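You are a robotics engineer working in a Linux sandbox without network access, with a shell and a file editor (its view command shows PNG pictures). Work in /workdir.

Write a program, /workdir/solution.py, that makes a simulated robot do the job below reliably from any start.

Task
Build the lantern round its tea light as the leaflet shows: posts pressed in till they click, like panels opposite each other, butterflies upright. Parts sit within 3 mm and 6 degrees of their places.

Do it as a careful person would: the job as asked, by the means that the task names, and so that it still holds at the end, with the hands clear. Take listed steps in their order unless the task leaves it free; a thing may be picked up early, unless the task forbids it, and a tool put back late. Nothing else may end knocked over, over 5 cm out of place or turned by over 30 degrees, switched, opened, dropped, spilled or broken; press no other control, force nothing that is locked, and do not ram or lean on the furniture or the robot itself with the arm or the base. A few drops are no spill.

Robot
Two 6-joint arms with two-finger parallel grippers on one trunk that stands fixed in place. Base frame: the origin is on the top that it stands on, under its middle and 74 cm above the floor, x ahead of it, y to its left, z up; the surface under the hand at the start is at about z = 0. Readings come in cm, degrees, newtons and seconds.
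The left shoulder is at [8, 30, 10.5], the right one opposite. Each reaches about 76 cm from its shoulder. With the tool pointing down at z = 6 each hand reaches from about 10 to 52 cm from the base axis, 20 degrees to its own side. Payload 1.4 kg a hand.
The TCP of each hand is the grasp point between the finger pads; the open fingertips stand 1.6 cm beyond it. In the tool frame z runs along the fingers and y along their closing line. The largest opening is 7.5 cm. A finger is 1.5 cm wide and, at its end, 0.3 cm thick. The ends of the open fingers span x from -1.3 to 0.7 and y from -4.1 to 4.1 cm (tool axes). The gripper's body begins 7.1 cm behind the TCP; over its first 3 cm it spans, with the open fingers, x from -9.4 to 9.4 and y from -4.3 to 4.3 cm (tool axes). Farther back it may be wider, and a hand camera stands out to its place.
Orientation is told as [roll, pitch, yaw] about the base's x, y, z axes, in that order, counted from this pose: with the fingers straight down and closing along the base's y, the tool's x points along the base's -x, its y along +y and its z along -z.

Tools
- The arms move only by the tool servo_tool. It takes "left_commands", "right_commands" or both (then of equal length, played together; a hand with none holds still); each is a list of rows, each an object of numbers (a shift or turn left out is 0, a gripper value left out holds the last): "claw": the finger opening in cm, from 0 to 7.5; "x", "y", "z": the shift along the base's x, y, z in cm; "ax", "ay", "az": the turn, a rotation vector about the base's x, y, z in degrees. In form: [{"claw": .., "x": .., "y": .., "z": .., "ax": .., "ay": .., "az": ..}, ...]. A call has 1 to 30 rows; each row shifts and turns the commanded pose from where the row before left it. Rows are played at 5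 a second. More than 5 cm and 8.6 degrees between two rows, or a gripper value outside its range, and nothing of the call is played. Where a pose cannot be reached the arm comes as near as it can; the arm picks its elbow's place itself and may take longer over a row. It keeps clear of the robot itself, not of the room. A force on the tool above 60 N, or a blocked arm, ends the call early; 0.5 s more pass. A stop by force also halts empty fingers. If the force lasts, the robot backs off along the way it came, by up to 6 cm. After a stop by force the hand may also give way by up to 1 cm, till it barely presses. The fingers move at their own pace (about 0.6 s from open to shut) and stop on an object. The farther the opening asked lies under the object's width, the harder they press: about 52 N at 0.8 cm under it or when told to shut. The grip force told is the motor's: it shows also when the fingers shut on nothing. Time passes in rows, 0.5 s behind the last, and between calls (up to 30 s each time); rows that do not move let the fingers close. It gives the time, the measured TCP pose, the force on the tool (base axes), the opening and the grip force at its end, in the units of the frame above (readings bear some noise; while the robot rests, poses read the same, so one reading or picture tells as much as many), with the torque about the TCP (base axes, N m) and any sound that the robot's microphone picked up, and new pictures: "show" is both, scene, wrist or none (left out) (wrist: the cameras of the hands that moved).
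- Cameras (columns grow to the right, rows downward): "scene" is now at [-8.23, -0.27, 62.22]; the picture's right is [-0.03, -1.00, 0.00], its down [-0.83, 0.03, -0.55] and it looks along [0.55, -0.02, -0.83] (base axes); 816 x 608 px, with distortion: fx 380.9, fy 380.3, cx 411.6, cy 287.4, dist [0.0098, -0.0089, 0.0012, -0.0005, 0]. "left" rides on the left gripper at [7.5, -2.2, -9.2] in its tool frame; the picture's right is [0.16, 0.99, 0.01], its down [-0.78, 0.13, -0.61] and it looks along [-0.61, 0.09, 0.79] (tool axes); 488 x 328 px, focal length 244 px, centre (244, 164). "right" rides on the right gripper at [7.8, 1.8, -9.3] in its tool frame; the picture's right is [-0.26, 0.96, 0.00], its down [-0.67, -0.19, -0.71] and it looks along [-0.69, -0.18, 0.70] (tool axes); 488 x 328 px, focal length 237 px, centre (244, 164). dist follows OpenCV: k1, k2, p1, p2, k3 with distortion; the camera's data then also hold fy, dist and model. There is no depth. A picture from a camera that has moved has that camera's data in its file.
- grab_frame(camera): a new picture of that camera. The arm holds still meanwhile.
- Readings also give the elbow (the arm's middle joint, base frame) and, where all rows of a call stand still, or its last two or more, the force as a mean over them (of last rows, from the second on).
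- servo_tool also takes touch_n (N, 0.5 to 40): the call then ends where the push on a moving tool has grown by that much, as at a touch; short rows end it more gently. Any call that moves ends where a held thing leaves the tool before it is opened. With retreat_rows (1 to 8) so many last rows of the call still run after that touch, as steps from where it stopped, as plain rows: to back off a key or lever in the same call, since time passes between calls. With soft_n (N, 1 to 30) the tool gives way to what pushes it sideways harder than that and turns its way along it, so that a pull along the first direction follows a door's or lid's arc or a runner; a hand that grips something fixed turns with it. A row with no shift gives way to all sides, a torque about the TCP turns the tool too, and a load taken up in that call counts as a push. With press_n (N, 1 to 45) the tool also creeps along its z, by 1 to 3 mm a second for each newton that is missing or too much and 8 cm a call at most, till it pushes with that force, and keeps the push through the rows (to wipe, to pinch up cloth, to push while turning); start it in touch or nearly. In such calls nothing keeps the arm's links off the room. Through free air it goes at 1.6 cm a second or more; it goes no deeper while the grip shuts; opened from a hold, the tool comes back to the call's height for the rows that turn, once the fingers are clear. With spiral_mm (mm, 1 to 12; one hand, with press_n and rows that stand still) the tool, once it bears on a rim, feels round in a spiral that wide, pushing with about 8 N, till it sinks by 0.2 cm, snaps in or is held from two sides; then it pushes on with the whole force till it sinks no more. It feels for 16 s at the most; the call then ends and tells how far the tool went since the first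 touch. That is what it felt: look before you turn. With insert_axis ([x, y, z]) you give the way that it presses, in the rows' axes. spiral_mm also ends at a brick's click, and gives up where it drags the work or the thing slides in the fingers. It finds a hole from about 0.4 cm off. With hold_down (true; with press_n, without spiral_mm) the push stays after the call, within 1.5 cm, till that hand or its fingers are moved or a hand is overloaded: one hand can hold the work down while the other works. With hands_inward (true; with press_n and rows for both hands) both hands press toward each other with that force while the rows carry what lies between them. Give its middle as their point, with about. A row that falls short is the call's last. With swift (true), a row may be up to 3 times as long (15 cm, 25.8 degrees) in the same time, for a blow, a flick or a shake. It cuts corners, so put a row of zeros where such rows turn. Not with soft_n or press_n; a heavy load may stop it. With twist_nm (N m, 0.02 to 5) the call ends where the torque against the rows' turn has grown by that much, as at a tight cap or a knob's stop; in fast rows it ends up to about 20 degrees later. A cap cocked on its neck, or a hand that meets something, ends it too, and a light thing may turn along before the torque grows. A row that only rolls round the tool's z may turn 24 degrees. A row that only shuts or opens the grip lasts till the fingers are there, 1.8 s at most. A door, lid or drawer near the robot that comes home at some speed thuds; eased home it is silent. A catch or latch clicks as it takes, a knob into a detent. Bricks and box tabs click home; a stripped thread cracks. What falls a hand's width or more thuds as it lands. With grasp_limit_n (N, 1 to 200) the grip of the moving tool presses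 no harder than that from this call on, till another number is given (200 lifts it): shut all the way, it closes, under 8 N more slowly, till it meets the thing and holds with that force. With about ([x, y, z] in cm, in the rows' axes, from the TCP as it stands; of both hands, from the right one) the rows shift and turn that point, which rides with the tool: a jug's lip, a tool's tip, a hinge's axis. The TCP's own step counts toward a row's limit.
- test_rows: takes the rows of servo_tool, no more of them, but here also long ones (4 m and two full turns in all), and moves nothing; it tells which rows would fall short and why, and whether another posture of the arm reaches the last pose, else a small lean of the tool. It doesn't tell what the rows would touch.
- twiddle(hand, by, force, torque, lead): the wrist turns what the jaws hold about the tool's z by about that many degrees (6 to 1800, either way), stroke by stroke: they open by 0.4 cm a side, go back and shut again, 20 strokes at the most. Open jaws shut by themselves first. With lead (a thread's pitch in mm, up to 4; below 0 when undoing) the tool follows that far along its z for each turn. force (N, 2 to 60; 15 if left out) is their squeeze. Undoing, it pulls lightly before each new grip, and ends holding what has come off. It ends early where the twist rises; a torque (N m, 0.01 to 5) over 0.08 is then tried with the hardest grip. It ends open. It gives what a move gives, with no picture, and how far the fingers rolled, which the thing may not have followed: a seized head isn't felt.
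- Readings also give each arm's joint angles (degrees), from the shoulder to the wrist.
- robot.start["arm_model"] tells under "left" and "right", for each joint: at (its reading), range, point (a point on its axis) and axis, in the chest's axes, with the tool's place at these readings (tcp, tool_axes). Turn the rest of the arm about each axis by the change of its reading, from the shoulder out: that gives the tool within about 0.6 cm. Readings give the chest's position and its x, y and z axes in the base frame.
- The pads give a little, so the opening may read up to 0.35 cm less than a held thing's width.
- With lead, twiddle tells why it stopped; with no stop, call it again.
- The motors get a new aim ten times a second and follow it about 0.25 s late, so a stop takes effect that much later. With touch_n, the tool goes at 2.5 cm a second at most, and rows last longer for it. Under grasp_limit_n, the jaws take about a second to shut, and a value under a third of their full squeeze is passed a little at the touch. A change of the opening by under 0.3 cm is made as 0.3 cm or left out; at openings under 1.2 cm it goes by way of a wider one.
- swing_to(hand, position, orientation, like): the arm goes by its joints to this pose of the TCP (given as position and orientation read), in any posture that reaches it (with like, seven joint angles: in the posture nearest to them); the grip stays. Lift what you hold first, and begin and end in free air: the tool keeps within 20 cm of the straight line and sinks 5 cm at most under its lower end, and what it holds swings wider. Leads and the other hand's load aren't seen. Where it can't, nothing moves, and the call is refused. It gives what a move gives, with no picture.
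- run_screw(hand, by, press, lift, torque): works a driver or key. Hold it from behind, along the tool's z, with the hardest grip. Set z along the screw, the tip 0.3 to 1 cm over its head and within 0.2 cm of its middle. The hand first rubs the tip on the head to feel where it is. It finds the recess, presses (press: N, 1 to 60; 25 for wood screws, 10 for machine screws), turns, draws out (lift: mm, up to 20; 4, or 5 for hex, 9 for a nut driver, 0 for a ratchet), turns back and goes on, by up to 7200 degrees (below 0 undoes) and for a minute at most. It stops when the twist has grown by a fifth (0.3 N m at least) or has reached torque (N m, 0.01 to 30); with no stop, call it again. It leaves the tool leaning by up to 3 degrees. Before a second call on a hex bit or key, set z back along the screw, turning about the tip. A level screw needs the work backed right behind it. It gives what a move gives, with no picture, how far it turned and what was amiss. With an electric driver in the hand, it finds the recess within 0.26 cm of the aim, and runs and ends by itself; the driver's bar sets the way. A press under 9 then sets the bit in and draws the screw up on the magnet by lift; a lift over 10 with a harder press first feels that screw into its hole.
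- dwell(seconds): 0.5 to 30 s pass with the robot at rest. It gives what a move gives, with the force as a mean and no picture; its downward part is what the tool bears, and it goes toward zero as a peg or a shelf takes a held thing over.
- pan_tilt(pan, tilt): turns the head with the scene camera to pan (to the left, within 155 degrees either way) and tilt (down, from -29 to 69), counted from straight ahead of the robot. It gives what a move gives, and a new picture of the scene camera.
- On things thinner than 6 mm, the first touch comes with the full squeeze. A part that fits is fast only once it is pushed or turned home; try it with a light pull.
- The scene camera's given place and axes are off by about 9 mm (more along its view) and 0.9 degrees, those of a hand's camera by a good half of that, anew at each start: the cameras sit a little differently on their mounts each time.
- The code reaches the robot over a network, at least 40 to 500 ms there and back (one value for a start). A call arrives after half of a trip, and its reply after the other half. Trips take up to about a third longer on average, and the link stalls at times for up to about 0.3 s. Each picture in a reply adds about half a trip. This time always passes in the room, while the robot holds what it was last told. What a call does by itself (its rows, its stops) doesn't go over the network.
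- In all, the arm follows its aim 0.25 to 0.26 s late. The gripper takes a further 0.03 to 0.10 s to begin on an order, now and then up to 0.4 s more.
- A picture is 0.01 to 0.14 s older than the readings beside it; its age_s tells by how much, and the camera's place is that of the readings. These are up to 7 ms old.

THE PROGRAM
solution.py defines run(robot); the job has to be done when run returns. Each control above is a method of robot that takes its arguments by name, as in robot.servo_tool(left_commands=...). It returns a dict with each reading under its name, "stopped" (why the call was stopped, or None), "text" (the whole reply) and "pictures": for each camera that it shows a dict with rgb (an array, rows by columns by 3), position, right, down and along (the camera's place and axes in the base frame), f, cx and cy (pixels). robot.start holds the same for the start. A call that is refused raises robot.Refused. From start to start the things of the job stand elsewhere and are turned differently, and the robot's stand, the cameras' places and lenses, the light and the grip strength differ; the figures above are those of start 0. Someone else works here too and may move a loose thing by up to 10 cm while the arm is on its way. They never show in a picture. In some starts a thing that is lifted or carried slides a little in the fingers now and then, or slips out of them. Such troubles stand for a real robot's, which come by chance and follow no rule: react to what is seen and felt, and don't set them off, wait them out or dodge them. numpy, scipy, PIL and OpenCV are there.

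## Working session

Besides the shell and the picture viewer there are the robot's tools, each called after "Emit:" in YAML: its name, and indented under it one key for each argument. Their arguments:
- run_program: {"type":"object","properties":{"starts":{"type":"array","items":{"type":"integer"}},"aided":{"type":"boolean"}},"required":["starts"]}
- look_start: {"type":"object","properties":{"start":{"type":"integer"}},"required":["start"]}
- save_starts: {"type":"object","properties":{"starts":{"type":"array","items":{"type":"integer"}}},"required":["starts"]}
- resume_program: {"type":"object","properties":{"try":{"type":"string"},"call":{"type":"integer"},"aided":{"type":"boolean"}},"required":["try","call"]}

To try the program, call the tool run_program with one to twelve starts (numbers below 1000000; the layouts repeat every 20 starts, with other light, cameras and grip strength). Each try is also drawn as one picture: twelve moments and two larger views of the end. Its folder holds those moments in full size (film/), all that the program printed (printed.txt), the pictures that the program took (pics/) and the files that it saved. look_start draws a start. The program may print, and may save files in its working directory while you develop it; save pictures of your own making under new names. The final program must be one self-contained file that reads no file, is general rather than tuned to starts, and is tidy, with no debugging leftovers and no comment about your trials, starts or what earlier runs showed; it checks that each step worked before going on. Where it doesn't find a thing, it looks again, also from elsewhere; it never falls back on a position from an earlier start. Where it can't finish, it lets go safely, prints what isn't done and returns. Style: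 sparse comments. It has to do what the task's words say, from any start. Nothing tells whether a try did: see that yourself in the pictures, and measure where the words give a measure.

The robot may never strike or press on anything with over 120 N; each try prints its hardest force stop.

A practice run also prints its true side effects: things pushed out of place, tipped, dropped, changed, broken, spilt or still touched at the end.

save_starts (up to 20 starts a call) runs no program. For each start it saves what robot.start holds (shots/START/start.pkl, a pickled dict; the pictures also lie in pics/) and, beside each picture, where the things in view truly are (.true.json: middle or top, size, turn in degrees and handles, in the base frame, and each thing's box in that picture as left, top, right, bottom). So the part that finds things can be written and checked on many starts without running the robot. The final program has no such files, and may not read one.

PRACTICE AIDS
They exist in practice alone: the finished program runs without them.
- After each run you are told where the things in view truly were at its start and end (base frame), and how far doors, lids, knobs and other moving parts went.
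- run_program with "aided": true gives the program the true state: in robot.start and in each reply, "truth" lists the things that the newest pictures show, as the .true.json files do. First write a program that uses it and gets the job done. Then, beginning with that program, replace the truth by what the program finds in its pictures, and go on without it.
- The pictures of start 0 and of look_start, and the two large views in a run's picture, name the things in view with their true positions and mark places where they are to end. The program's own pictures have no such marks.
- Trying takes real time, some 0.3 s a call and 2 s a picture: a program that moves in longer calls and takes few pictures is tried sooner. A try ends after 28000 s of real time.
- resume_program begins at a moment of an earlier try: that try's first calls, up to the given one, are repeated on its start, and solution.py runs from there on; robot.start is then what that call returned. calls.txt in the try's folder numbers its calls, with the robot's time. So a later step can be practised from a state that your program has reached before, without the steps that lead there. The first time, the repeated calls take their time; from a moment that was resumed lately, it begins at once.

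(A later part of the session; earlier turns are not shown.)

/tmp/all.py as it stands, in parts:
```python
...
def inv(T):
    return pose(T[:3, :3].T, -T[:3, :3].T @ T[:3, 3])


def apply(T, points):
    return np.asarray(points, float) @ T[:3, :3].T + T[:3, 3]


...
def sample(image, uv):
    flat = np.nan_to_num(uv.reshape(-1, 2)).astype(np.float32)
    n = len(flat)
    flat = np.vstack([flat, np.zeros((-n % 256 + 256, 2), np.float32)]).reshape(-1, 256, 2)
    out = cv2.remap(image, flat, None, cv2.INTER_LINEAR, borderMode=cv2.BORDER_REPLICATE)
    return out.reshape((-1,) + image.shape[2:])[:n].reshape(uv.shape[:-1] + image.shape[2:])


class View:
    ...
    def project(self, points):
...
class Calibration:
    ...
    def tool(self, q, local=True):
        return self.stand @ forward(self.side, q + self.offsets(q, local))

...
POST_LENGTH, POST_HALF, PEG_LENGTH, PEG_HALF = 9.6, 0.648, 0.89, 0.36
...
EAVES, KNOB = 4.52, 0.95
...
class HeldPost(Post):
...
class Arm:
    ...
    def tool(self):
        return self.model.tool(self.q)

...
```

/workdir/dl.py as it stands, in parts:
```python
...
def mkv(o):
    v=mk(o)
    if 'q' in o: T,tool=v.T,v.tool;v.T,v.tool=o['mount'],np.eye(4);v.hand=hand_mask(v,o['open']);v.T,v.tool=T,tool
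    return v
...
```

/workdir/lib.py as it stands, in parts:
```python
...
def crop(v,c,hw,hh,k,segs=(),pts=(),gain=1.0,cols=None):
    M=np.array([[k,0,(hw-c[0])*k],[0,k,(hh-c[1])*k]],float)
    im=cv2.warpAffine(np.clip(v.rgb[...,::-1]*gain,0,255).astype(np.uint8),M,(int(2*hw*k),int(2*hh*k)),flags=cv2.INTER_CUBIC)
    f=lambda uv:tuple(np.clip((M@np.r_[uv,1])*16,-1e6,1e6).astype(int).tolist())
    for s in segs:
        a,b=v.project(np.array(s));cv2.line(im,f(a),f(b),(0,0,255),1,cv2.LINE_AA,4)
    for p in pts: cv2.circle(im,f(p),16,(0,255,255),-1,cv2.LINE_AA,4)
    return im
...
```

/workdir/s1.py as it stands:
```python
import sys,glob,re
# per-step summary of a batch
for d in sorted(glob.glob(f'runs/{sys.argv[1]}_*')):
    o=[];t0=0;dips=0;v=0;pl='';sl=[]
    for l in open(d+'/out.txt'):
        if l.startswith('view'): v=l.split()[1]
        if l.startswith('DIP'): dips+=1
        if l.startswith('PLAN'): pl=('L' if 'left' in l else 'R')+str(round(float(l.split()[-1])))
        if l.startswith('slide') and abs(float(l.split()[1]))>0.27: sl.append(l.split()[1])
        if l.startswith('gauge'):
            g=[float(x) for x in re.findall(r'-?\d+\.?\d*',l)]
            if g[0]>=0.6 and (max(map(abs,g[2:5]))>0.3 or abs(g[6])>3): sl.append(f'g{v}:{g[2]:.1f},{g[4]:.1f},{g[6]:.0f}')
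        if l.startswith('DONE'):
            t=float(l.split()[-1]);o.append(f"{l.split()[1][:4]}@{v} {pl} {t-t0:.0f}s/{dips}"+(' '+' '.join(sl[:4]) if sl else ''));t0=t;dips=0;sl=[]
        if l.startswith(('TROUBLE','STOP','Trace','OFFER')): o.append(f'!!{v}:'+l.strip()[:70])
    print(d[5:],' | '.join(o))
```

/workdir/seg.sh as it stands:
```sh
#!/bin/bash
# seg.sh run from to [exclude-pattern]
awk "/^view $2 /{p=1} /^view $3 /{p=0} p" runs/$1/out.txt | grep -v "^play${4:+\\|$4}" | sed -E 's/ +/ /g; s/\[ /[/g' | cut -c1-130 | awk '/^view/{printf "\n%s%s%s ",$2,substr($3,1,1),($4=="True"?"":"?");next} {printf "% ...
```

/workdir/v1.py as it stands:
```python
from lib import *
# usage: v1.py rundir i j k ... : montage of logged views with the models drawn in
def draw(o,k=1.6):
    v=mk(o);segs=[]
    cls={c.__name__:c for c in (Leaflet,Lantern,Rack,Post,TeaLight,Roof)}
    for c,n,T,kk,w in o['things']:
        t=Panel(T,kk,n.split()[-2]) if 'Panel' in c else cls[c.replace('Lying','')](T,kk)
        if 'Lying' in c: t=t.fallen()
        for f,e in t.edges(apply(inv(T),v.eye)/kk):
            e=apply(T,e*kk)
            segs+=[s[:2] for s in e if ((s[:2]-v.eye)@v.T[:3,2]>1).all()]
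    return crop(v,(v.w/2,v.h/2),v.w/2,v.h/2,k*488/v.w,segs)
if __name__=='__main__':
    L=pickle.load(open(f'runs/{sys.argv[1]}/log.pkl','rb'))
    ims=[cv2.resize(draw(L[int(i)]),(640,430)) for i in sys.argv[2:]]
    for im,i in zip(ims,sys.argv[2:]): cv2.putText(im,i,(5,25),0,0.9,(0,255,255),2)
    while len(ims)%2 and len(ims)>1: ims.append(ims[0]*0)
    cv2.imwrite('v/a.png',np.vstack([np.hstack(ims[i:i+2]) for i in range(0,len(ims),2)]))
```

Emit:
run_program:
  starts: [72,73,74,75,76,77,79,80,81,82,83,85]

```text
start 72: the program ran to its end; ended at 687 s after 396 calls; force stops 0; side effects: none; picture: runs/023_start72/film.png
truly, at the start (base frame, cm): square lantern base middle [27.0, -9.3, 0.7], turned 72.0 degrees; teal butterfly panel middle [24.3, 10.5, 5.1], turned -95.0 degrees; purple flower panel middle [28.5, 10.1, 5.1], turned -95.0 degrees; teal butterfly panel middle [32.7, 9.7, 5.1], turned -95.0 degrees; purple flower panel middle [36.9, 9.4, 5.1], turned -95.0 degrees; white wax tea light middle [27.6, -22.6, 1.6], turned 102.0 degrees; lantern roof middle [38.5, -29.8, 3.6], turned 91.0 degrees; grooved post middle [23.4, 3.4, 5.1], turned 85.0 degrees; grooved post middle [27.6, 3.0, 5.1], turned -90.0 degrees; grooved post middle [31.8, 2.6, 5.1], turned 85.0 degrees; grooved post middle [36.0, 2.2, 5.1], turned -9.0 degrees; roof board middle [33.8, -25.2, 0.2], turned -74.0 degrees; lantern leaflet middle [57.7, -13.7, 12.9], turned -80.0 degrees; panel rack middle [30.1, 7.6, 0.8], turned -95.0 degrees; pink napkin middle [40.2, -60.7, 1.2], its own corners [[36.7, -64.1, -0.3], [30.9, -58.6, -0.3], [35.3, -50.1, -0.3], [52.0, -68.1, -0.3]], 32% lying open
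truly, at the end (base frame, cm): square lantern base middle [27.0, -9.3, 0.7], turned 72.0 degrees; teal butterfly panel middle [23.4, -8.2, 5.5], turned -108.0 degrees; lantern roof middle [27.1, -9.3, 12.3], turned 162.0 degrees; grooved post middle [22.2, -11.7, 5.2], turned 162.0 degrees; grooved post middle [24.6, -4.5, 5.2], turned -18.0 degrees; roof board middle [33.8, -25.2, 0.2], turned -74.0 degrees; pink napkin middle [40.2, -60.7, 1.2], its own corners [[36.7, -64.1, -0.3], [30.9, -58.6, -0.3], [35.3, -50.1, -0.3], [52.0, -68.1, -0.3]], 32% lying open; panel rack middle [30.0, 7.6, 0.8], turned -95.0 degrees; lantern leaflet middle [57.7, -13.7, 12.9], turned -80.0 degrees
The lantern is built.

start 73: the program ran to its end; ended at 715 s after 380 calls; force stops 0; side effects: none; picture: runs/023_start73/film.png
truly, at the start (base frame, cm): square lantern base middle [27.4, -2.8, 0.6], turned -76.0 degrees; teal butterfly panel middle [21.0, 21.3, 4.7], turned -67.0 degrees; purple flower panel middle [24.6, 22.9, 4.7], turned -67.0 degrees; teal butterfly panel middle [28.3, 24.4, 4.7], turned -67.0 degrees; purple flower panel middle [31.9, 25.9, 4.7], turned -67.0 degrees; white wax tea light middle [33.3, -20.4, 1.5], turned -48.0 degrees; lantern roof middle [43.1, -14.7, 3.4], turned 4.0 degrees; grooved post middle [23.6, 15.1, 4.7], turned -42.0 degrees; grooved post middle [27.2, 16.6, 4.7], turned 46.0 degrees; grooved post middle [30.8, 18.1, 4.7], turned -136.0 degrees; grooved post middle [34.5, 19.6, 4.7], turned 55.0 degrees; roof board middle [36.9, -16.8, 0.2], turned -78.0 degrees; panel rack middle [27.3, 21.5, 0.7], turned -67.0 degrees; pink napkin middle [44.9, -47.8, 1.2], its own corners [[41.8, -51.6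, -0.3], [35.4, -46.7, -0.3], [39.0, -37.8, -0.3], [57.4, -54.1, -0.3]], 32% lying open; lantern leaflet middle [58.9, 0.4, 12.3], turned -77.0 degrees
truly, at the end (base frame, cm): square lantern base middle [27.4, -2.8, 0.6], turned -76.0 degrees; teal butterfly panel middle [23.9, -3.6, 5.1], turned -76.0 degrees; purple flower panel middle [26.5, 0.6, 5.1], turned 14.0 degrees; lantern roof middle [27.3, -2.9, 11.4], turned 14.0 degrees; grooved post middle [24.8, -7.1, 4.8], turned 104.0 degrees; grooved post middle [23.1, -0.2, 4.8], turned -166.0 degrees; grooved post middle [30.0, 1.5, 4.8], turned -76.0 degrees; pink napkin middle [44.9, -47.8, 1.2], its own corners [[41.8, -51.6, -0.3], [35.4, -46.7, -0.3], [39.0, -37.8, -0.3], [57.4, -54.1, -0.3]], 32% lying open; panel rack middle [27.4, 21.6, 0.7], turned -67.0 degrees; roof board middle [36.9, -16.8, 0.2], turned -78.0 degrees
The lantern is built.

start 74: the program ran to its end; ended at 792 s after 438 calls; force stops 0; side effects: none; picture: runs/023_start74/film.png
truly, at the start (base frame, cm): square lantern base middle [28.0, -4.9, 0.0], turned 11.0 degrees; teal butterfly panel middle [16.5, 11.3, 4.2], turned -75.0 degrees; purple flower panel middle [20.4, 12.4, 4.2], turned -75.0 degrees; teal butterfly panel middle [24.3, 13.4, 4.2], turned -75.0 degrees; purple flower panel middle [28.2, 14.5, 4.2], turned -75.0 degrees; white wax tea light middle [28.0, -17.4, 1.0], turned 94.0 degrees; lantern roof middle [38.7, -16.1, 2.6], turned -49.0 degrees; grooved post middle [18.1, 4.6, 4.2], turned -23.0 degrees; grooved post middle [22.0, 5.6, 4.2], turned 159.0 degrees; grooved post middle [25.9, 6.7, 4.2], turned 67.0 degrees; grooved post middle [29.8, 7.7, 4.2], turned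 118.0 degrees; roof board middle [31.8, -21.3, -0.4], turned -95.0 degrees; panel rack middle [22.8, 10.6, 0.1], turned -75.0 degrees; pink napkin middle [39.0, -56.2, 0.6], its own corners [[35.8, -59.9, -0.9], [29.5, -55.0, -0.9], [33.3, -46.1, -0.9], [51.5, -62.6, -0.9]], 32% lying open; lantern leaflet middle [54.5, -1.2, 11.7], turned -83.0 degrees
truly, at the end (base frame, cm): square lantern base middle [28.0, -4.9, 0.0], turned 11.0 degrees; teal butterfly panel middle [28.6, -8.5, 4.6], turned -169.0 degrees; purple flower panel middle [31.5, -4.2, 4.6], turned -79.0 degrees; teal butterfly panel middle [27.3, -1.3, 4.6], turned 11.0 degrees; purple flower panel middle [24.4, -5.6, 4.6], turned -79.0 degrees; lantern roof middle [28.0, -5.0, 11.1], turned -79.0 degrees; grooved post middle [32.2, -7.8, 4.3], turned -169.0 degrees; grooved post middle [25.1, -9.2, 4.3], turned 11.0 degrees; grooved post middle [23.7, -2.0, 4.3], turned 10.0 degrees; grooved post middle [30.9, -0.7, 4.3], turned 101.0 degrees; pink napkin middle [39.0, -56.2, 0.6], its own corners [[35.8, -59.9, -0.9], [29.5, -55.0, -0.9], [33.3, -46.1, -0.9], [51.5, -62.6, -0.9]], 32% lying open; roof board middle [31.8, -21.3, -0.4], turned -95.0 degrees; panel rack middle [22.5, 10.6, 0.1], turned -75.0 degrees
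The lantern is built.

start 75: the program ran to its end; ended at 1041 s after 499 calls; force stops 0; side effects: none; picture: runs/023_start75/film.png
truly, at the start (base frame, cm): square lantern base middle [28.2, -2.7, 0.3], turned -92.0 degrees; teal butterfly panel middle [17.8, 12.5, 4.5], turned -78.0 degrees; purple flower panel middle [21.9, 13.4, 4.5], turned -78.0 degrees; teal butterfly panel middle [25.6, 14.1, 4.5], turned -78.0 degrees; purple flower panel middle [29.3, 14.9, 4.5], turned -78.0 degrees; white wax tea light middle [19.9, -21.6, 1.2], turned 4.0 degrees; lantern roof middle [22.1, -33.4, 2.7], turned 17.0 degrees; grooved post middle [19.2, 5.8, 4.5], turned 175.0 degrees; grooved post middle [23.1, 6.6, 4.5], turned -68.0 degrees; grooved post middle [27.0, 7.5, 4.5], turned 50.0 degrees; grooved post middle [30.9, 8.3, 4.5], turned 174.0 degrees; roof board middle [26.7, -25.4, -0.1], turned -87.0 degrees; lantern leaflet middle [50.1, -9.0, 12.5], turned -86.0 degrees; panel rack middle [24.1, 11.5, 0.5], turned -78.0 degrees; pink napkin middle [34.0, -57.8, 0.9], its own corners [[30.6, -61.2, -0.6], [24.7, -55.7, -0.6], [29.2, -47.2, -0.6], [45.9, -65.3, -0.6]], 32% lying open
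truly, at the end (base frame, cm): square lantern base middle [28.2, -2.6, 0.3], turned -92.0 degrees; purple flower panel middle [28.0, -6.3, 4.9], turned 179.0 degrees; teal butterfly panel middle [24.5, -2.5, 4.9], turned -91.0 degrees; purple flower panel middle [28.3, 0.9, 4.9], turned -2.0 degrees; lantern roof middle [28.1, -2.7, 11.3], turned 178.0 degrees; grooved post middle [31.9, 0.9, 4.6], turned 178.0 degrees; grooved post middle [31.7, -6.4, 4.6], turned -92.0 degrees; grooved post middle [24.7, 1.1, 4.6], turned 89.0 degrees; grooved post middle [24.5, -6.2, 4.6], turned -92.0 degrees; pink napkin middle [34.0, -57.8, 0.9], its own corners [[30.6, -61.2, -0.6], [24.7, -55.7, -0.6], [29.2, -47.2, -0.6], [45.9, -65.3, -0.6]], 32% lying open; roof board middle [26.7, -25.4, -0.1], turned -87.0 degrees; panel rack middle [24.2, 11.5, 0.5], turned -78.0 degrees; lantern leaflet middle [50.1, -9.0, 12.5], turned -86.0 degrees
The lantern is built.

start 76: the program ran to its end; ended at 798 s after 453 calls; force stops 0; side effects: none; picture: runs/023_start76/film.png
truly, at the start (base frame, cm): square lantern base middle [31.3, -6.5, 0.2], turned 41.0 degrees; teal butterfly panel middle [26.7, 16.9, 4.4], turned -88.0 degrees; purple flower panel middle [30.7, 17.1, 4.4], turned -88.0 degrees; teal butterfly panel middle [34.6, 17.2, 4.4], turned -88.0 degrees; purple flower panel middle [38.6, 17.4, 4.4], turned -88.0 degrees; white wax tea light middle [25.6, -20.9, 1.1], turned 43.0 degrees; lantern roof middle [33.0, -25.8, 3.0], turned 83.0 degrees; grooved post middle [26.7, 10.1, 4.4], turned -86.0 degrees; grooved post middle [30.7, 10.2, 4.4], turned 41.0 degrees; grooved post middle [34.7, 10.4, 4.4], turned 76.0 degrees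; grooved post middle [38.7, 10.6, 4.4], turned -72.0 degrees; roof board middle [29.6, -24.2, -0.2], turned -102.0 degrees; lantern leaflet middle [52.5, -14.4, 12.2], turned -97.0 degrees; panel rack middle [32.5, 14.9, 0.4], turned -88.0 degrees; pink napkin middle [29.3, -55.0, 0.8], its own corners [[25.3, -57.8, -0.7], [20.5, -51.4, -0.7], [26.4, -43.8, -0.7], [39.8, -64.4, -0.7]], 32% lying open
truly, at the end (base frame, cm): square lantern base middle [31.3, -6.5, 0.2], turned 42.0 degrees; teal butterfly panel middle [28.9, -3.8, 4.8], turned -138.0 degrees; purple flower panel middle [28.6, -9.0, 4.8], turned -48.0 degrees; teal butterfly panel middle [33.8, -9.3, 4.8], turned -138.0 degrees; purple flower panel middle [34.0, -4.1, 4.8], turned -48.0 degrees; lantern roof middle [31.3, -6.6, 11.2], turned 132.0 degrees; grooved post middle [36.4, -6.8, 4.5], turned -138.0 degrees; grooved post middle [31.0, -11.6, 4.5], turned -49.0 degrees; grooved post middle [26.2, -6.3, 4.5], turned 41.0 degrees; grooved post middle [31.6, -1.5, 4.5], turned -137.0 degrees; pink napkin middle [29.3, -55.0, 0.8], its own corners [[25.3, -57.8, -0.7], [20.5, -51.4, -0.7], [26.4, -43.8, -0.7], [39.8, -64.4, -0.7]], 32% lying open; roof board middle [29.6, -24.2, -0.2], turned -102.0 degrees; panel rack middle [32.4, 14.9, 0.4], turned -88.0 degrees; lantern leaflet middle [52.5, -14.4, 12.2], turned -97.0 degrees
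The lantern is built.

start 77: the program ran to its end; ended at 1015 s after 577 calls; force stops 0; side effects: none; picture: runs/023_start77/film.png
truly, at the start (base frame, cm): square lantern base middle [24.5, -0.2, 0.4], turned -120.0 degrees; teal butterfly panel middle [24.0, 20.8, 4.7], turned -93.0 degrees; purple flower panel middle [28.2, 20.6, 4.7], turned -93.0 degrees; teal butterfly panel middle [32.4, 20.4, 4.7], turned -93.0 degrees; purple flower panel middle [36.5, 20.2, 4.7], turned -93.0 degrees; white wax tea light middle [25.7, -25.0, 1.2], turned 179.0 degrees; lantern roof middle [21.3, -17.8, 3.2], turned 84.0 degrees; grooved post middle [23.5, 13.7, 4.7], turned -49.0 degrees; grooved post middle [27.6, 13.5, 4.7], turned 72.0 degrees; grooved post middle [31.8, 13.3, 4.7], turned -4.0 degrees; grooved post middle [35.9, 13.1, 4.7], turned 171.0 degrees; panel rack middle [29.9, 18.1, 0.5], turned -93.0 degrees; roof board middle [22.0, -19.3, -0.1], turned -94.0 degrees; lantern leaflet middle [54.3, -7.8, 11.8], turned -105.0 degrees; pink napkin middle [23.2, -51.9, 0.9], its own corners [[19.0, -54.4, -0.6], [14.7, -47.7, -0.6], [21.0, -40.5, -0.6], [33.0, -62.0, -0.6]], 32% lying open
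truly, at the end (base frame, cm): square lantern base middle [24.4, -0.3, 0.4], turned -119.0 degrees; teal butterfly panel middle [27.8, -2.1, 5.1], turned -119.0 degrees; purple flower panel middle [22.6, -3.6, 5.1], turned -29.0 degrees; teal butterfly panel middle [21.1, 1.5, 5.1], turned -119.0 degrees; purple flower panel middle [26.3, 3.0, 5.1], turned -29.0 degrees; lantern roof middle [24.4, -0.3, 11.8], turned 151.0 degrees; grooved post middle [19.3, -1.7, 4.8], turned -119.0 degrees; grooved post middle [29.6, 1.1, 4.8], turned 61.0 degrees; grooved post middle [25.9, -5.4, 4.8], turned -29.0 degrees; grooved post middle [23.0, 4.8, 4.8], turned 151.0 degrees; pink napkin middle [23.2, -51.9, 0.9], its own corners [[19.0, -54.4, -0.6], [14.7, -47.7, -0.6], [21.0, -40.5, -0.6], [33.0, -62.0, -0.6]], 32% lying open; roof board middle [22.0, -19.3, -0.1], turned -94.0 degrees; panel rack middle [29.9, 18.1, 0.5], turned -93.0 degrees
The lantern is built.

start 79: the simulator could not run this start; take another

start 80: the program ran to its end; ended at 702 s after 391 calls; force stops 0; side effects: none; picture: runs/023_start80/film.png
truly, at the start (base frame, cm): square lantern base middle [24.5, -2.5, 0.9], turned -96.0 degrees; teal butterfly panel middle [24.1, 19.4, 5.1], turned -92.0 degrees; purple flower panel middle [28.1, 19.3, 5.1], turned -92.0 degrees; teal butterfly panel middle [32.1, 19.2, 5.1], turned -92.0 degrees; purple flower panel middle [36.1, 19.0, 5.1], turned -92.0 degrees; white wax tea light middle [24.7, -16.5, 1.8], turned 24.0 degrees; lantern roof middle [31.1, -28.0, 3.7], turned -120.0 degrees; grooved post middle [23.6, 12.6, 5.1], turned 153.0 degrees; grooved post middle [27.6, 12.4, 5.1], turned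 121.0 degrees; grooved post middle [31.6, 12.3, 5.1], turned -52.0 degrees; grooved post middle [35.7, 12.2, 5.1], turned -61.0 degrees; roof board middle [28.1, -21.5, 0.5], turned -102.0 degrees; panel rack middle [29.8, 16.9, 1.1], turned -92.0 degrees; lantern leaflet middle [57.0, -8.5, 13.1], turned -94.0 degrees; pink napkin middle [27.9, -54.4, 1.5], its own corners [[23.9, -57.2, 0.0], [19.1, -50.8, 0.0], [25.0, -43.2, 0.0], [38.3, -63.8, 0.0]], 32% lying open
truly, at the end (base frame, cm): square lantern base middle [24.4, -2.5, 0.9], turned -95.0 degrees; teal butterfly panel middle [24.1, -6.2, 5.5], turned -5.0 degrees; purple flower panel middle [28.0, -2.8, 5.5], turned -95.0 degrees; teal butterfly panel middle [24.7, 1.1, 5.5], turned -5.0 degrees; purple flower panel middle [20.8, -2.1, 5.5], turned -95.0 degrees; white wax tea light middle [24.4, -2.6, 2.1], turned 44.0 degrees; lantern roof middle [24.4, -2.5, 12.0], turned -6.0 degrees; grooved post middle [27.7, -6.4, 5.2], turned 85.0 degrees; grooved post middle [28.3, 0.8, 5.2], turned 175.0 degrees; grooved post middle [21.1, 1.4, 5.2], turned -95.0 degrees; grooved post middle [20.5, -5.8, 5.2], turned 175.0 degrees; pink napkin middle [27.9, -54.4, 1.5], its own corners [[23.9, -57.2, 0.0], [19.1, -50.8, 0.0], [25.0, -43.2, 0.0], [38.3, -63.8, 0.0]], 32% lying open; roof board middle [28.1, -21.5, 0.5], turned -102.0 degrees; panel rack middle [29.7, 17.0, 1.1], turned -92.0 degrees
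The lantern is built.

start 81: the program ran to its end; ended at 920 s after 470 calls; force stops 0; side effects: none; picture: runs/023_start81/film.png
truly, at the start (base frame, cm): square lantern base middle [20.6, -10.6, 0.5], turned -15.0 degrees; teal butterfly panel middle [11.7, 13.4, 4.7], turned -78.0 degrees; purple flower panel middle [15.4, 14.2, 4.7], turned -78.0 degrees; teal butterfly panel middle [19.4, 15.0, 4.7], turned -78.0 degrees; purple flower panel middle [23.3, 15.8, 4.7], turned -78.0 degrees; white wax tea light middle [22.8, -21.6, 1.3], turned 20.0 degrees; lantern roof middle [33.3, -29.6, 3.2], turned -41.0 degrees; grooved post middle [12.9, 6.6, 4.7], turned -64.0 degrees; grooved post middle [16.8, 7.4, 4.7], turned 140.0 degrees; grooved post middle [20.8, 8.3, 4.7], turned -144.0 degrees; grooved post middle [24.7, 9.1, 4.7], turned 130.0 degrees; roof board middle [27.5, -26.1, 0.1], turned -85.0 degrees; lantern leaflet middle [47.2, -4.5, 11.9], turned -72.0 degrees; panel rack middle [17.9, 12.3, 0.7], turned -78.0 degrees; pink napkin middle [37.7, -57.1, 1.1], its own corners [[34.7, -61.0, -0.4], [28.2, -56.2, -0.4], [31.6, -47.2, -0.4], [50.4, -63.1, -0.4]], 32% lying open
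truly, at the end (base frame, cm): square lantern base middle [20.7, -10.6, 0.5], turned -14.0 degrees; teal butterfly panel middle [24.2, -11.5, 5.1], turned -104.0 degrees; purple flower panel middle [19.8, -14.1, 5.1], turned 166.0 degrees; teal butterfly panel middle [17.1, -9.8, 5.1], turned -104.0 degrees; purple flower panel middle [21.5, -7.1, 5.1], turned -14.0 degrees; lantern roof middle [20.7, -10.7, 11.6], turned 76.0 degrees; grooved post middle [18.0, -6.2, 4.8], turned -103.0 degrees; grooved post middle [16.3, -13.2, 4.8], turned 76.0 degrees; grooved post middle [25.1, -7.9, 4.8], turned -104.0 degrees; grooved post middle [23.3, -15.0, 4.8], turned 166.0 degrees; pink napkin middle [37.7, -57.1, 1.1], its own corners [[34.7, -61.0, -0.4], [28.2, -56.2, -0.4], [31.6, -47.2, -0.4], [50.4, -63.1, -0.4]], 32% lying open; roof board middle [27.5, -26.1, 0.1], turned -85.0 degrees; panel rack middle [17.9, 12.3, 0.7], turned -78.0 degrees
The lantern is built.

start 82: the program ran to its end; ended at 730 s after 422 calls; force stops 0; side effects: none; picture: runs/023_start82/film.png
truly, at the start (base frame, cm): square lantern base middle [28.0, -1.0, 0.9], turned 39.0 degrees; teal butterfly panel middle [27.2, 18.2, 5.0], turned -91.0 degrees; purple flower panel middle [23.5, 18.2, 5.0], turned -91.0 degrees; teal butterfly panel middle [31.0, 18.1, 5.0], turned -91.0 degrees; purple flower panel middle [35.3, 18.0, 5.0], turned -91.0 degrees; white wax tea light middle [25.4, -19.1, 1.7], turned 39.0 degrees; lantern roof middle [37.3, -16.8, 3.3], turned 100.0 degrees; grooved post middle [23.1, 11.5, 5.0], turned -94.0 degrees; grooved post middle [27.1, 11.4, 5.0], turned -59.0 degrees; grooved post middle [31.0, 11.3, 5.0], turned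 -107.0 degrees; grooved post middle [35.0, 11.2, 5.0], turned -66.0 degrees; roof board middle [29.5, -22.5, 0.4], turned -87.0 degrees; panel rack middle [29.1, 15.9, 1.0], turned -91.0 degrees; lantern leaflet middle [52.9, 6.1, 12.6], turned -88.0 degrees; pink napkin middle [33.1, -55.3, 1.5], its own corners [[29.3, -58.4, 0.0], [24.0, -52.4, 0.0], [29.2, -44.3, 0.0], [44.2, -63.8, 0.0]], 32% lying open
truly, at the end (base frame, cm): square lantern base middle [28.0, -1.0, 0.9], turned 39.0 degrees; teal butterfly panel middle [25.2, -3.3, 5.4], turned -51.0 degrees; purple flower panel middle [30.3, -3.8, 5.4], turned -141.0 degrees; teal butterfly panel middle [30.8, 1.2, 5.4], turned -51.0 degrees; purple flower panel middle [25.8, 1.8, 5.4], turned -141.0 degrees; lantern roof middle [28.1, -1.0, 11.7], turned 129.0 degrees; grooved post middle [33.0, -1.5, 5.1], turned -142.0 degrees; grooved post middle [23.0, -0.5, 5.1], turned -51.0 degrees; grooved post middle [28.5, 4.0, 5.1], turned -140.0 degrees; grooved post middle [27.5, -6.1, 5.1], turned -141.0 degrees; pink napkin middle [33.1, -55.3, 1.5], its own corners [[29.3, -58.4, 0.0], [24.0, -52.4, 0.0], [29.2, -44.3, 0.0], [44.2, -63.8, 0.0]], 32% lying open; roof board middle [29.5, -22.5, 0.4], turned -87.0 degrees; panel rack middle [29.1, 15.9, 1.0], turned -92.0 degrees
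The lantern is built.

start 83: the program ran to its end; ended at 916 s after 504 calls; force stops 0; side effects: none; picture: runs/023_start83/film.png
truly, at the start (base frame, cm): square lantern base middle [22.8, -1.1, 0.4], turned 16.0 degrees; teal butterfly panel middle [18.6, 18.3, 4.6], turned -78.0 degrees; purple flower panel middle [22.6, 19.1, 4.6], turned -78.0 degrees; teal butterfly panel middle [26.5, 19.9, 4.6], turned -78.0 degrees; purple flower panel middle [30.5, 20.7, 4.6], turned -78.0 degrees; white wax tea light middle [38.5, -26.0, 1.2], turned 57.0 degrees; lantern roof middle [35.7, -16.4, 3.1], turned 5.0 degrees; grooved post middle [19.8, 11.4, 4.6], turned -148.0 degrees; grooved post middle [23.7, 12.3, 4.6], turned -155.0 degrees; grooved post middle [27.7, 13.1, 4.6], turned 179.0 degrees; grooved post middle [31.7, 13.9, 4.6], turned 11.0 degrees; roof board middle [31.8, -22.4, -0.1], turned -80.0 degrees; panel rack middle [24.8, 17.2, 0.5], turned -78.0 degrees; pink napkin middle [44.2, -53.1, 1.0], its own corners [[41.1, -56.9, -0.5], [34.7, -52.1, -0.5], [38.2, -43.2, -0.5], [56.8, -59.1, -0.5]], 32% lying open; lantern leaflet middle [56.1, -4.5, 12.3], turned -82.0 degrees
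truly, at the end (base frame, cm): square lantern base middle [22.8, -1.2, 0.4], turned 16.0 degrees; teal butterfly panel middle [23.8, -4.7, 5.0], turned -164.0 degrees; purple flower panel middle [26.3, -0.1, 5.0], turned -74.0 degrees; teal butterfly panel middle [21.7, 2.4, 5.0], turned 16.0 degrees; purple flower panel middle [19.3, -2.2, 5.0], turned -74.0 degrees; lantern roof middle [22.8, -1.1, 11.5], turned 16.0 degrees; grooved post middle [27.3, -3.7, 4.7], turned -74.0 degrees; grooved post middle [18.3, 1.4, 4.7], turned -164.0 degrees; grooved post middle [25.3, 3.4, 4.7], turned 106.0 degrees; grooved post middle [20.3, -5.7, 4.7], turned -73.0 degrees; pink napkin middle [44.2, -53.1, 1.0], its own corners [[41.1, -56.9, -0.5], [34.7, -52.1, -0.5], [38.2, -43.2, -0.5], [56.8, -59.1, -0.5]], 32% lying open; roof board middle [31.8, -22.4, -0.1], turned -80.0 degrees; panel rack middle [24.8, 17.2, 0.5], turned -78.0 degrees
The lantern is built.

start 85: the program ran to its end; ended at 861 s after 463 calls; force stops 0; side effects: none; picture: runs/023_start85/film.png
truly, at the start (base frame, cm): square lantern base middle [20.5, -12.8, 0.3], turned 77.0 degrees; teal butterfly panel middle [22.3, 12.7, 4.4], turned -99.0 degrees; purple flower panel middle [26.1, 12.1, 4.4], turned -99.0 degrees; teal butterfly panel middle [30.0, 11.6, 4.4], turned -99.0 degrees; purple flower panel middle [33.8, 11.0, 4.4], turned -99.0 degrees; white wax tea light middle [14.5, -29.9, 1.3], turned -19.0 degrees; lantern roof middle [26.3, -34.0, 3.2], turned 91.0 degrees; grooved post middle [21.1, 6.2, 4.4], turned 178.0 degrees; grooved post middle [24.9, 5.6, 4.4], turned -12.0 degrees; grooved post middle [28.7, 5.0, 4.4], turned -161.0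 degrees; grooved post middle [32.6, 4.4, 4.4], turned -116.0 degrees; roof board middle [22.1, -29.5, 0.0], turned -97.0 degrees; lantern leaflet middle [51.9, -9.6, 12.6], turned -95.0 degrees; panel rack middle [27.5, 9.7, 0.5], turned -99.0 degrees; pink napkin middle [20.7, -61.1, 1.0], its own corners [[16.5, -63.6, -0.5], [12.2, -56.8, -0.5], [18.7, -49.7, -0.5], [30.3, -71.3, -0.5]], 32% lying open
truly, at the end (base frame, cm): square lantern base middle [20.6, -12.8, 0.3], turned 77.0 degrees; purple flower panel middle [17.1, -12.1, 4.8], turned -103.0 degrees; lantern roof middle [20.6, -12.9, 11.1], turned 167.0 degrees; grooved post middle [16.3, -15.4, 4.5], turned 167.0 degrees; grooved post middle [17.9, -8.6, 4.5], turned -103.0 degrees; roof board middle [22.1, -29.5, 0.0], turned -97.0 degrees; pink napkin middle [20.7, -61.1, 1.0], its own corners [[16.5, -63.6, -0.5], [12.2, -56.8, -0.5], [18.7, -49.7, -0.5], [30.3, -71.3, -0.5]], 32% lying open; panel rack middle [27.4, 9.7, 0.5], turned -99.0 degrees; lantern leaflet middle [51.9, -9.6, 12.6], turned -95.0 degrees
The lantern is built.
```

```bash
cd /workdir; cp -r src src_v7; python3 s1.py 023
```

```text
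023_start72 tea@17 R3 74s/1 | post@27 R15 77s/2 | post@35 R15 52s/1 | post@44 R15 65s/1 | post@54 R15 82s/1 | teal@62 R16 76s/1 | teal@71 R22 76s/1 | purp@79 R29 63s/1 | purp@87 R22 64s/1 | roof@98 R10 50s/1
023_start73 tea@20 R3 92s/1 | post@33 L15 98s/1 | post@41 L15 54s/1 | post@49 L15 56s/1 | post@57 L15 50s/1 | teal@65 L16 70s/1 | teal@74 L22 75s/1 | purp@82 L22 58s/1 | purp@91 L44 62s/1 | roof@108 R18 92s/1
023_start74 tea@18 R3 94s/1 | post@26 R15 62s/1 | post@38 R15 108s/2 | post@47 R15 66s/1 | post@55 R15 53s/1 | teal@68 L22 119s/1 | teal@78 R10 84s/1 | purp@87 L16 84s/1 | purp@95 L16 56s/1 | roof@108 R10 58s/1
023_start75 tea@17 R3 96s/1 | post@25 R15 61s/1 | post@35 R15 75s/1 | post@44 R22 78s/1 | post@54 R15 82s/1 | teal@72 L16 264s/2 g62:0.1,-0.9,-1 | teal@83 L22 126s/1 | purp@91 L22 63s/1 g87:-0.0,-0.4,0 | purp@103 R16 113s/1 g96:0.0,-0.6,-0 | roof@115 R10 75s/1
023_start76 tea@17 R3 75s/1 | post@27 R15 80s/1 | post@40 R30 87s/2 | post@52 L15 91s/1 | post@60 L15 50s/1 | teal@70 R36 120s/1 | teal@79 R29 78s/1 | purp@90 L22 97s/1 | purp@99 L22 57s/1 | roof@108 R10 56s/1
023_start77 tea@17 R3 78s/1 | post@29 L15 89s/1 | post@38 L15 71s/1 | post@55 L15 185s/2 | post@64 L15 53s/1 | teal@72 L22 85s/1 | teal@80 L29 82s/1 | purp@89 L16 110s/1 | purp@101 L22 184s/1 | roof@112 R10 70s/1
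023_start80 tea@17 R3 71s/1 | post@30 L22 94s/1 | post@38 L15 75s/1 | post@47 L15 60s/1 | post@56 L15 57s/1 | teal@64 L16 77s/1 | teal@73 L22 66s/1 | purp@81 L16 70s/1 | purp@89 L16 63s/1 | roof@98 R10 61s/1
023_start81 tea@17 R3 82s/1 | post@26 R15 82s/1 | post@37 R15 81s/2 | post@49 R15 78s/2 | post@59 R15 77s/1 | teal@68 R16 115s/1 | teal@76 R16 83s/1 | purp@88 L22 91s/1 | purp@97 R22 110s/1 | !!102:TROUBLE the fingers did not close on the roof | roof@111 R10 112s/1
023_start82 tea@18 R3 85s/1 | post@33 L15 92s/2 | post@41 L15 56s/1 | post@52 L15 79s/2 | post@60 L15 54s/1 -1.55 | teal@69 L16 76s/1 g64:0.1,-0.7,-0 | teal@77 L16 54s/1 | purp@87 L22 82s/1 | purp@95 R22 79s/1 | roof@109 R18 66s/1
023_start83 tea@17 R3 84s/1 | post@31 L15 106s/1 | post@39 L15 64s/1 | post@47 L15 61s/1 | post@62 L15 172s/2 | teal@71 L22 115s/1 | teal@80 R22 99s/1 g75:0.1,0.4,-0 | purp@90 L16 83s/1 | purp@98 L16 60s/1 | roof@108 R10 65s/1
023_start85 tea@20 R-16 94s/1 g15:0.1,-0.3,-6 g16:-0.1,0.4,7 | post@33 R15 98s/3 | post@42 R15 72s/1 | post@50 R22 63s/1 | post@71 R15 144s/1 -0.42 0.39 -0.41 g56:-0.1,-0.0,-3 | teal@80 R22 125s/1 | teal@89 R22 65s/1 | purp@97 R16 72s/1 | purp@108 R16 70s/1 | roof@119 R10 50s/1
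```

```bash
cd /workdir; ./seg.sh 023_start81 98 108 | cut -c1-250;  ./seg.sh 023_start85 53 71 track| cut -c1-200; python3 v1.py 023_start81 101 102
```

```text
98s candidates roof []; 
99s candidates roof [(0.54, 32.0, -31.0)]; 
100r spot roof 0.72 0.95 347 [1.12 -0.96 -0.07 9.04 4.64 5.33]; PLAN roof 0.89 right [-0.33 0. -0.5 ] 10.0; 
101r spot roof 0.65 0.96 350 [0.01 -0.01 0. 0.1 0.18 -0.05]; stereo 0.96 0.49 [-0. 0.01 0.01] [-0. 0. 0. -0.06 -0.07 0.03]; 
102r at [0.01 0.05 0.05 0.33 -0.35 -0.1 ]; TROUBLE the fingers did not close on the roof; 
103s candidates roof [(0.65, 35.0, -32.0), (0.47, 35.0, -36.0)]; 
104r spot roof 0.73 0.98 358 [0.64 -0.37 -0.49 6.55 4.41 12.03]; PLAN roof 0.98 right [-0.33 0. -0.5 ] 10.0; 
105r spot roof 0.69 0.97 349 [0. -0.02 0.08 0.38 0.5 -0.06]; stereo 0.98 0.59 [-0. 0.01 0.01] [0. -0. -0.02 -0.17 -0.13 0.05]; 
106r at [-0.01 0.01 0.08 0.03 -0.42 -0.05]; 
107r track True 0.75 114 [0.09 -0.04 0. -0.14]; gauge 0.94 317 [-0. 0. 0.02 0.18 -0.09 0.91]; 

53r at [-0. -0.04 -0.05 0.2 0.3 0.12]; 
54r slide -0.42; gauge 0.81 21 [-0.14 -0.02 -0. -0.24 -3. 0.04]; 
55r slide 0.39; HOVER False [-3.82 -2.05 20.03 -0.65 32.2 -3.35]; 
56r slide -0.41; gauge 0.81 21 [-0.13 -0.01 -0. -0.11 -3.06 -0.01]; 
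57r slide 0.33; HOVER False [-3.74 -0.58 19.57 0.76 33.51 -2.73]; 
58r slide -0.34; gauge 0.84 21 [-0.07 -0.01 0. -0.09 -2.48 0.01]; 
59r slide 0.36; HOVER False [-4.16 -1.56 20.8 -1.29 27.35 -6.51]; 
60r slide -0.34; gauge 0.85 22 [-0.13 -0.01 -0.01 -0.11 -3. -0.01]; 
61r slide 0.41; HOVER False [-4.24 0.22 20.5 0.25 34.31 -1.87]; 
62r slide -0.41; gauge 0.81 21 [-0.13 -0.01 -0. -0.11 -3. 0. ]; 
63r slide 0.37; HOVER False [-4.58 -0.98 20.86 -0.53 32.57 -3.01]; 
64r slide -0.41; gauge 0.88 23 [-0.13 -0.01 -0. -0.12 -3.1 0.01]; 
65r slide 0.43; HOVER False [-4.94 -0.71 20.8 1.44 37.46 -0.64]; 
66r slide -0.02; gauge 0.8 20 [0. 0. 0. 0.07 -0.11 -0. ]; 
67r slide 0.01; 
68r slide 0.03; HOVER True [-0.47 0.57 2.98 1.39 4.7 -0.25]; 
69r slide 0.03; DIP post 0 [-0.07 0.21 -8.5 10.19 37.9 -1.96] [-0.5 -1.2 0.5]; push 6 [-0.28 -0.38 2.47] [18.79 -8.46 7.28] []; push 12 [0.26 -0.19 7.37] [18.8 -8.48 7.2 ] []; push 18 [-1.34 -1.64 13.
70r SEATED post None 0.22 10 [-0.09 -0.01 0. 0. -0. -0.45]; 
```

View /workdir/v/a.png

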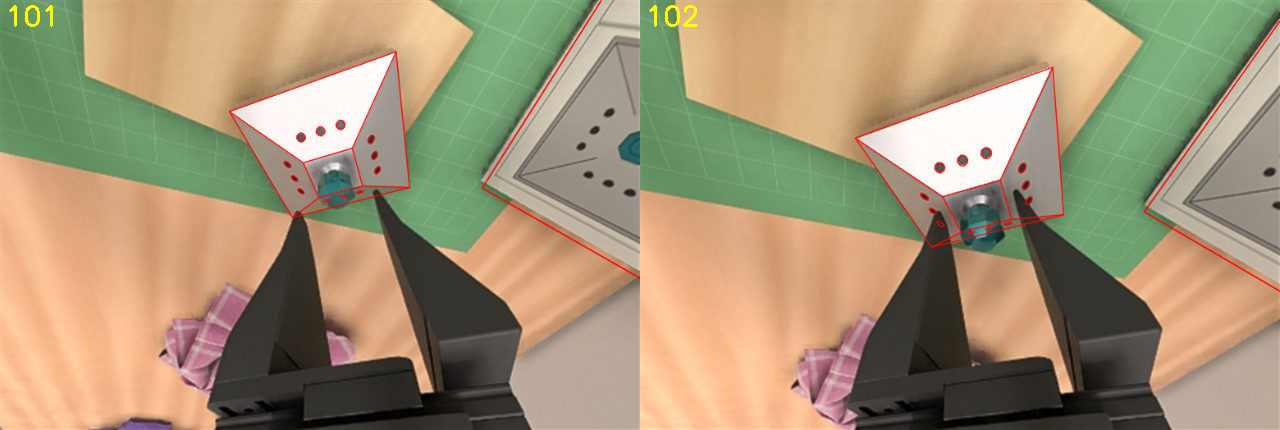

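```bash
cd /workdir; grep "^view 102" runs/023_start81/out.txt; grep -n "" runs/023_start81/calls.txt | awk 'NR>=425 && NR<=440' | cut -c1-200; cat > t51.py <<'E'
from dl import *
L=pickle.load(open('runs/023_start81/log.pkl','rb'));ims=[]
for i in (102,106,107):
    o=L[i];v=mkv(o);T=[t[2] for t in o['things'] if t[0]=='Roof'];T=T[0] if T else v.tool@o['hold'];c=apply(T,-Z*KNOB)
    print(i,o['open'],c,apply(inv(v.tool),c),np.degrees(np.arccos(T[2,2])),v.tool[:3,0])
    ims.append(crop(v,v.project(c),50,50,3.2,gain=1.6))
L=pickle.load(open('runs/023_start85/log.pkl','rb'))
for i in (54,55,66):
    o=L[i];v=mkv(o);T=v.tool@L[54]['hold'];p=HeldPost(T,o['things'][1][3]);near=np.sign(apply(inv(T),v.eye))
    segs=[apply(T,np.array([[POST_HALF*near[0],y*near[1],z] for z in (-4.5,0)])*p.k) for y in (-0.42,0.02,0.42)]
    ims.append(crop(v,v.project(apply(T,-Z*1.5)),50,50,3.2,pts=v.project(np.vstack(segs)),gain=1.3))
    z=np.arange(-2,0.6,0.15);lines=[[POST_HALF*near[0],y*near[1],0] for y in (-0.42,0.02,0.42)]+z[:,None,None]*Z
    l=sample(v.light,v.project(apply(T,lines*p.k)));print(i,(100*(l[:,0]-l[:,1])).astype(int),(100*(l[:,2]-l[:,1])).astype(int))
cv2.imwrite('v/a.png',np.vstack([np.hstack(ims[:3]),np.hstack(ims[3:])]))
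E
python3 t51.py
```

```text
view 102 right True 824.0
425:425 831.0 s servo_tool
426:426 832.4 s servo_tool
427:427 835.0 s servo_tool
428:428 837.3 s servo_tool
429:429 838.7 s servo_tool
430:430 839.0 s grab_frame
431:431 843.4 s servo_tool
432:432 844.4 s servo_tool
433:433 849.1 s servo_tool
434:434 850.1 s servo_tool
435:435 852.4 s servo_tool
436:436 854.0 s servo_tool
437:437 857.1 s servo_tool
438:438 858.1 s servo_tool
439:439 859.9 s servo_tool
440:440 861.4 s servo_tool
102 3.8 [ 33.23 -31.42   5.34] [-0.08  0.05 -0.03] 10.243196552794572 [-0.73  0.69  0.01]
106 3.8 [ 35.76 -32.69   4.97] [-0.09  0.32  0.17] 8.277489954275886 [-0.66  0.75 -0.02]
107 1.88 [ 31.29 -26.68  14.71] [-0.22  0.    0.43] 5.06640987345897 [-0.63 -0.77 -0.08]
54 [  51   44   37   26   32   33   24   21   31   21    5   -1    4  -10 -104 -193 -124 -147] [ 68  62  52  44  53  57  45  43  54  44  25  21  26  26  33 -66 -15  -2]
55 [  49   47   47   44   46   46   43   43   46   38   28   22    8   -4 -122 -161  -77  -81] [ 53  50  49  47  51  54  50  50  54  45  35  28  22  17   0 -13  -2  -7]
66 [  50   49   44   34   45   39   27   24   39   24    9    3    8   -9 -111 -193 -127 -148] [ 64  63  58  52  66  60  48  46  60  46  31  25  25  23  26 -70 -12  -1]
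```

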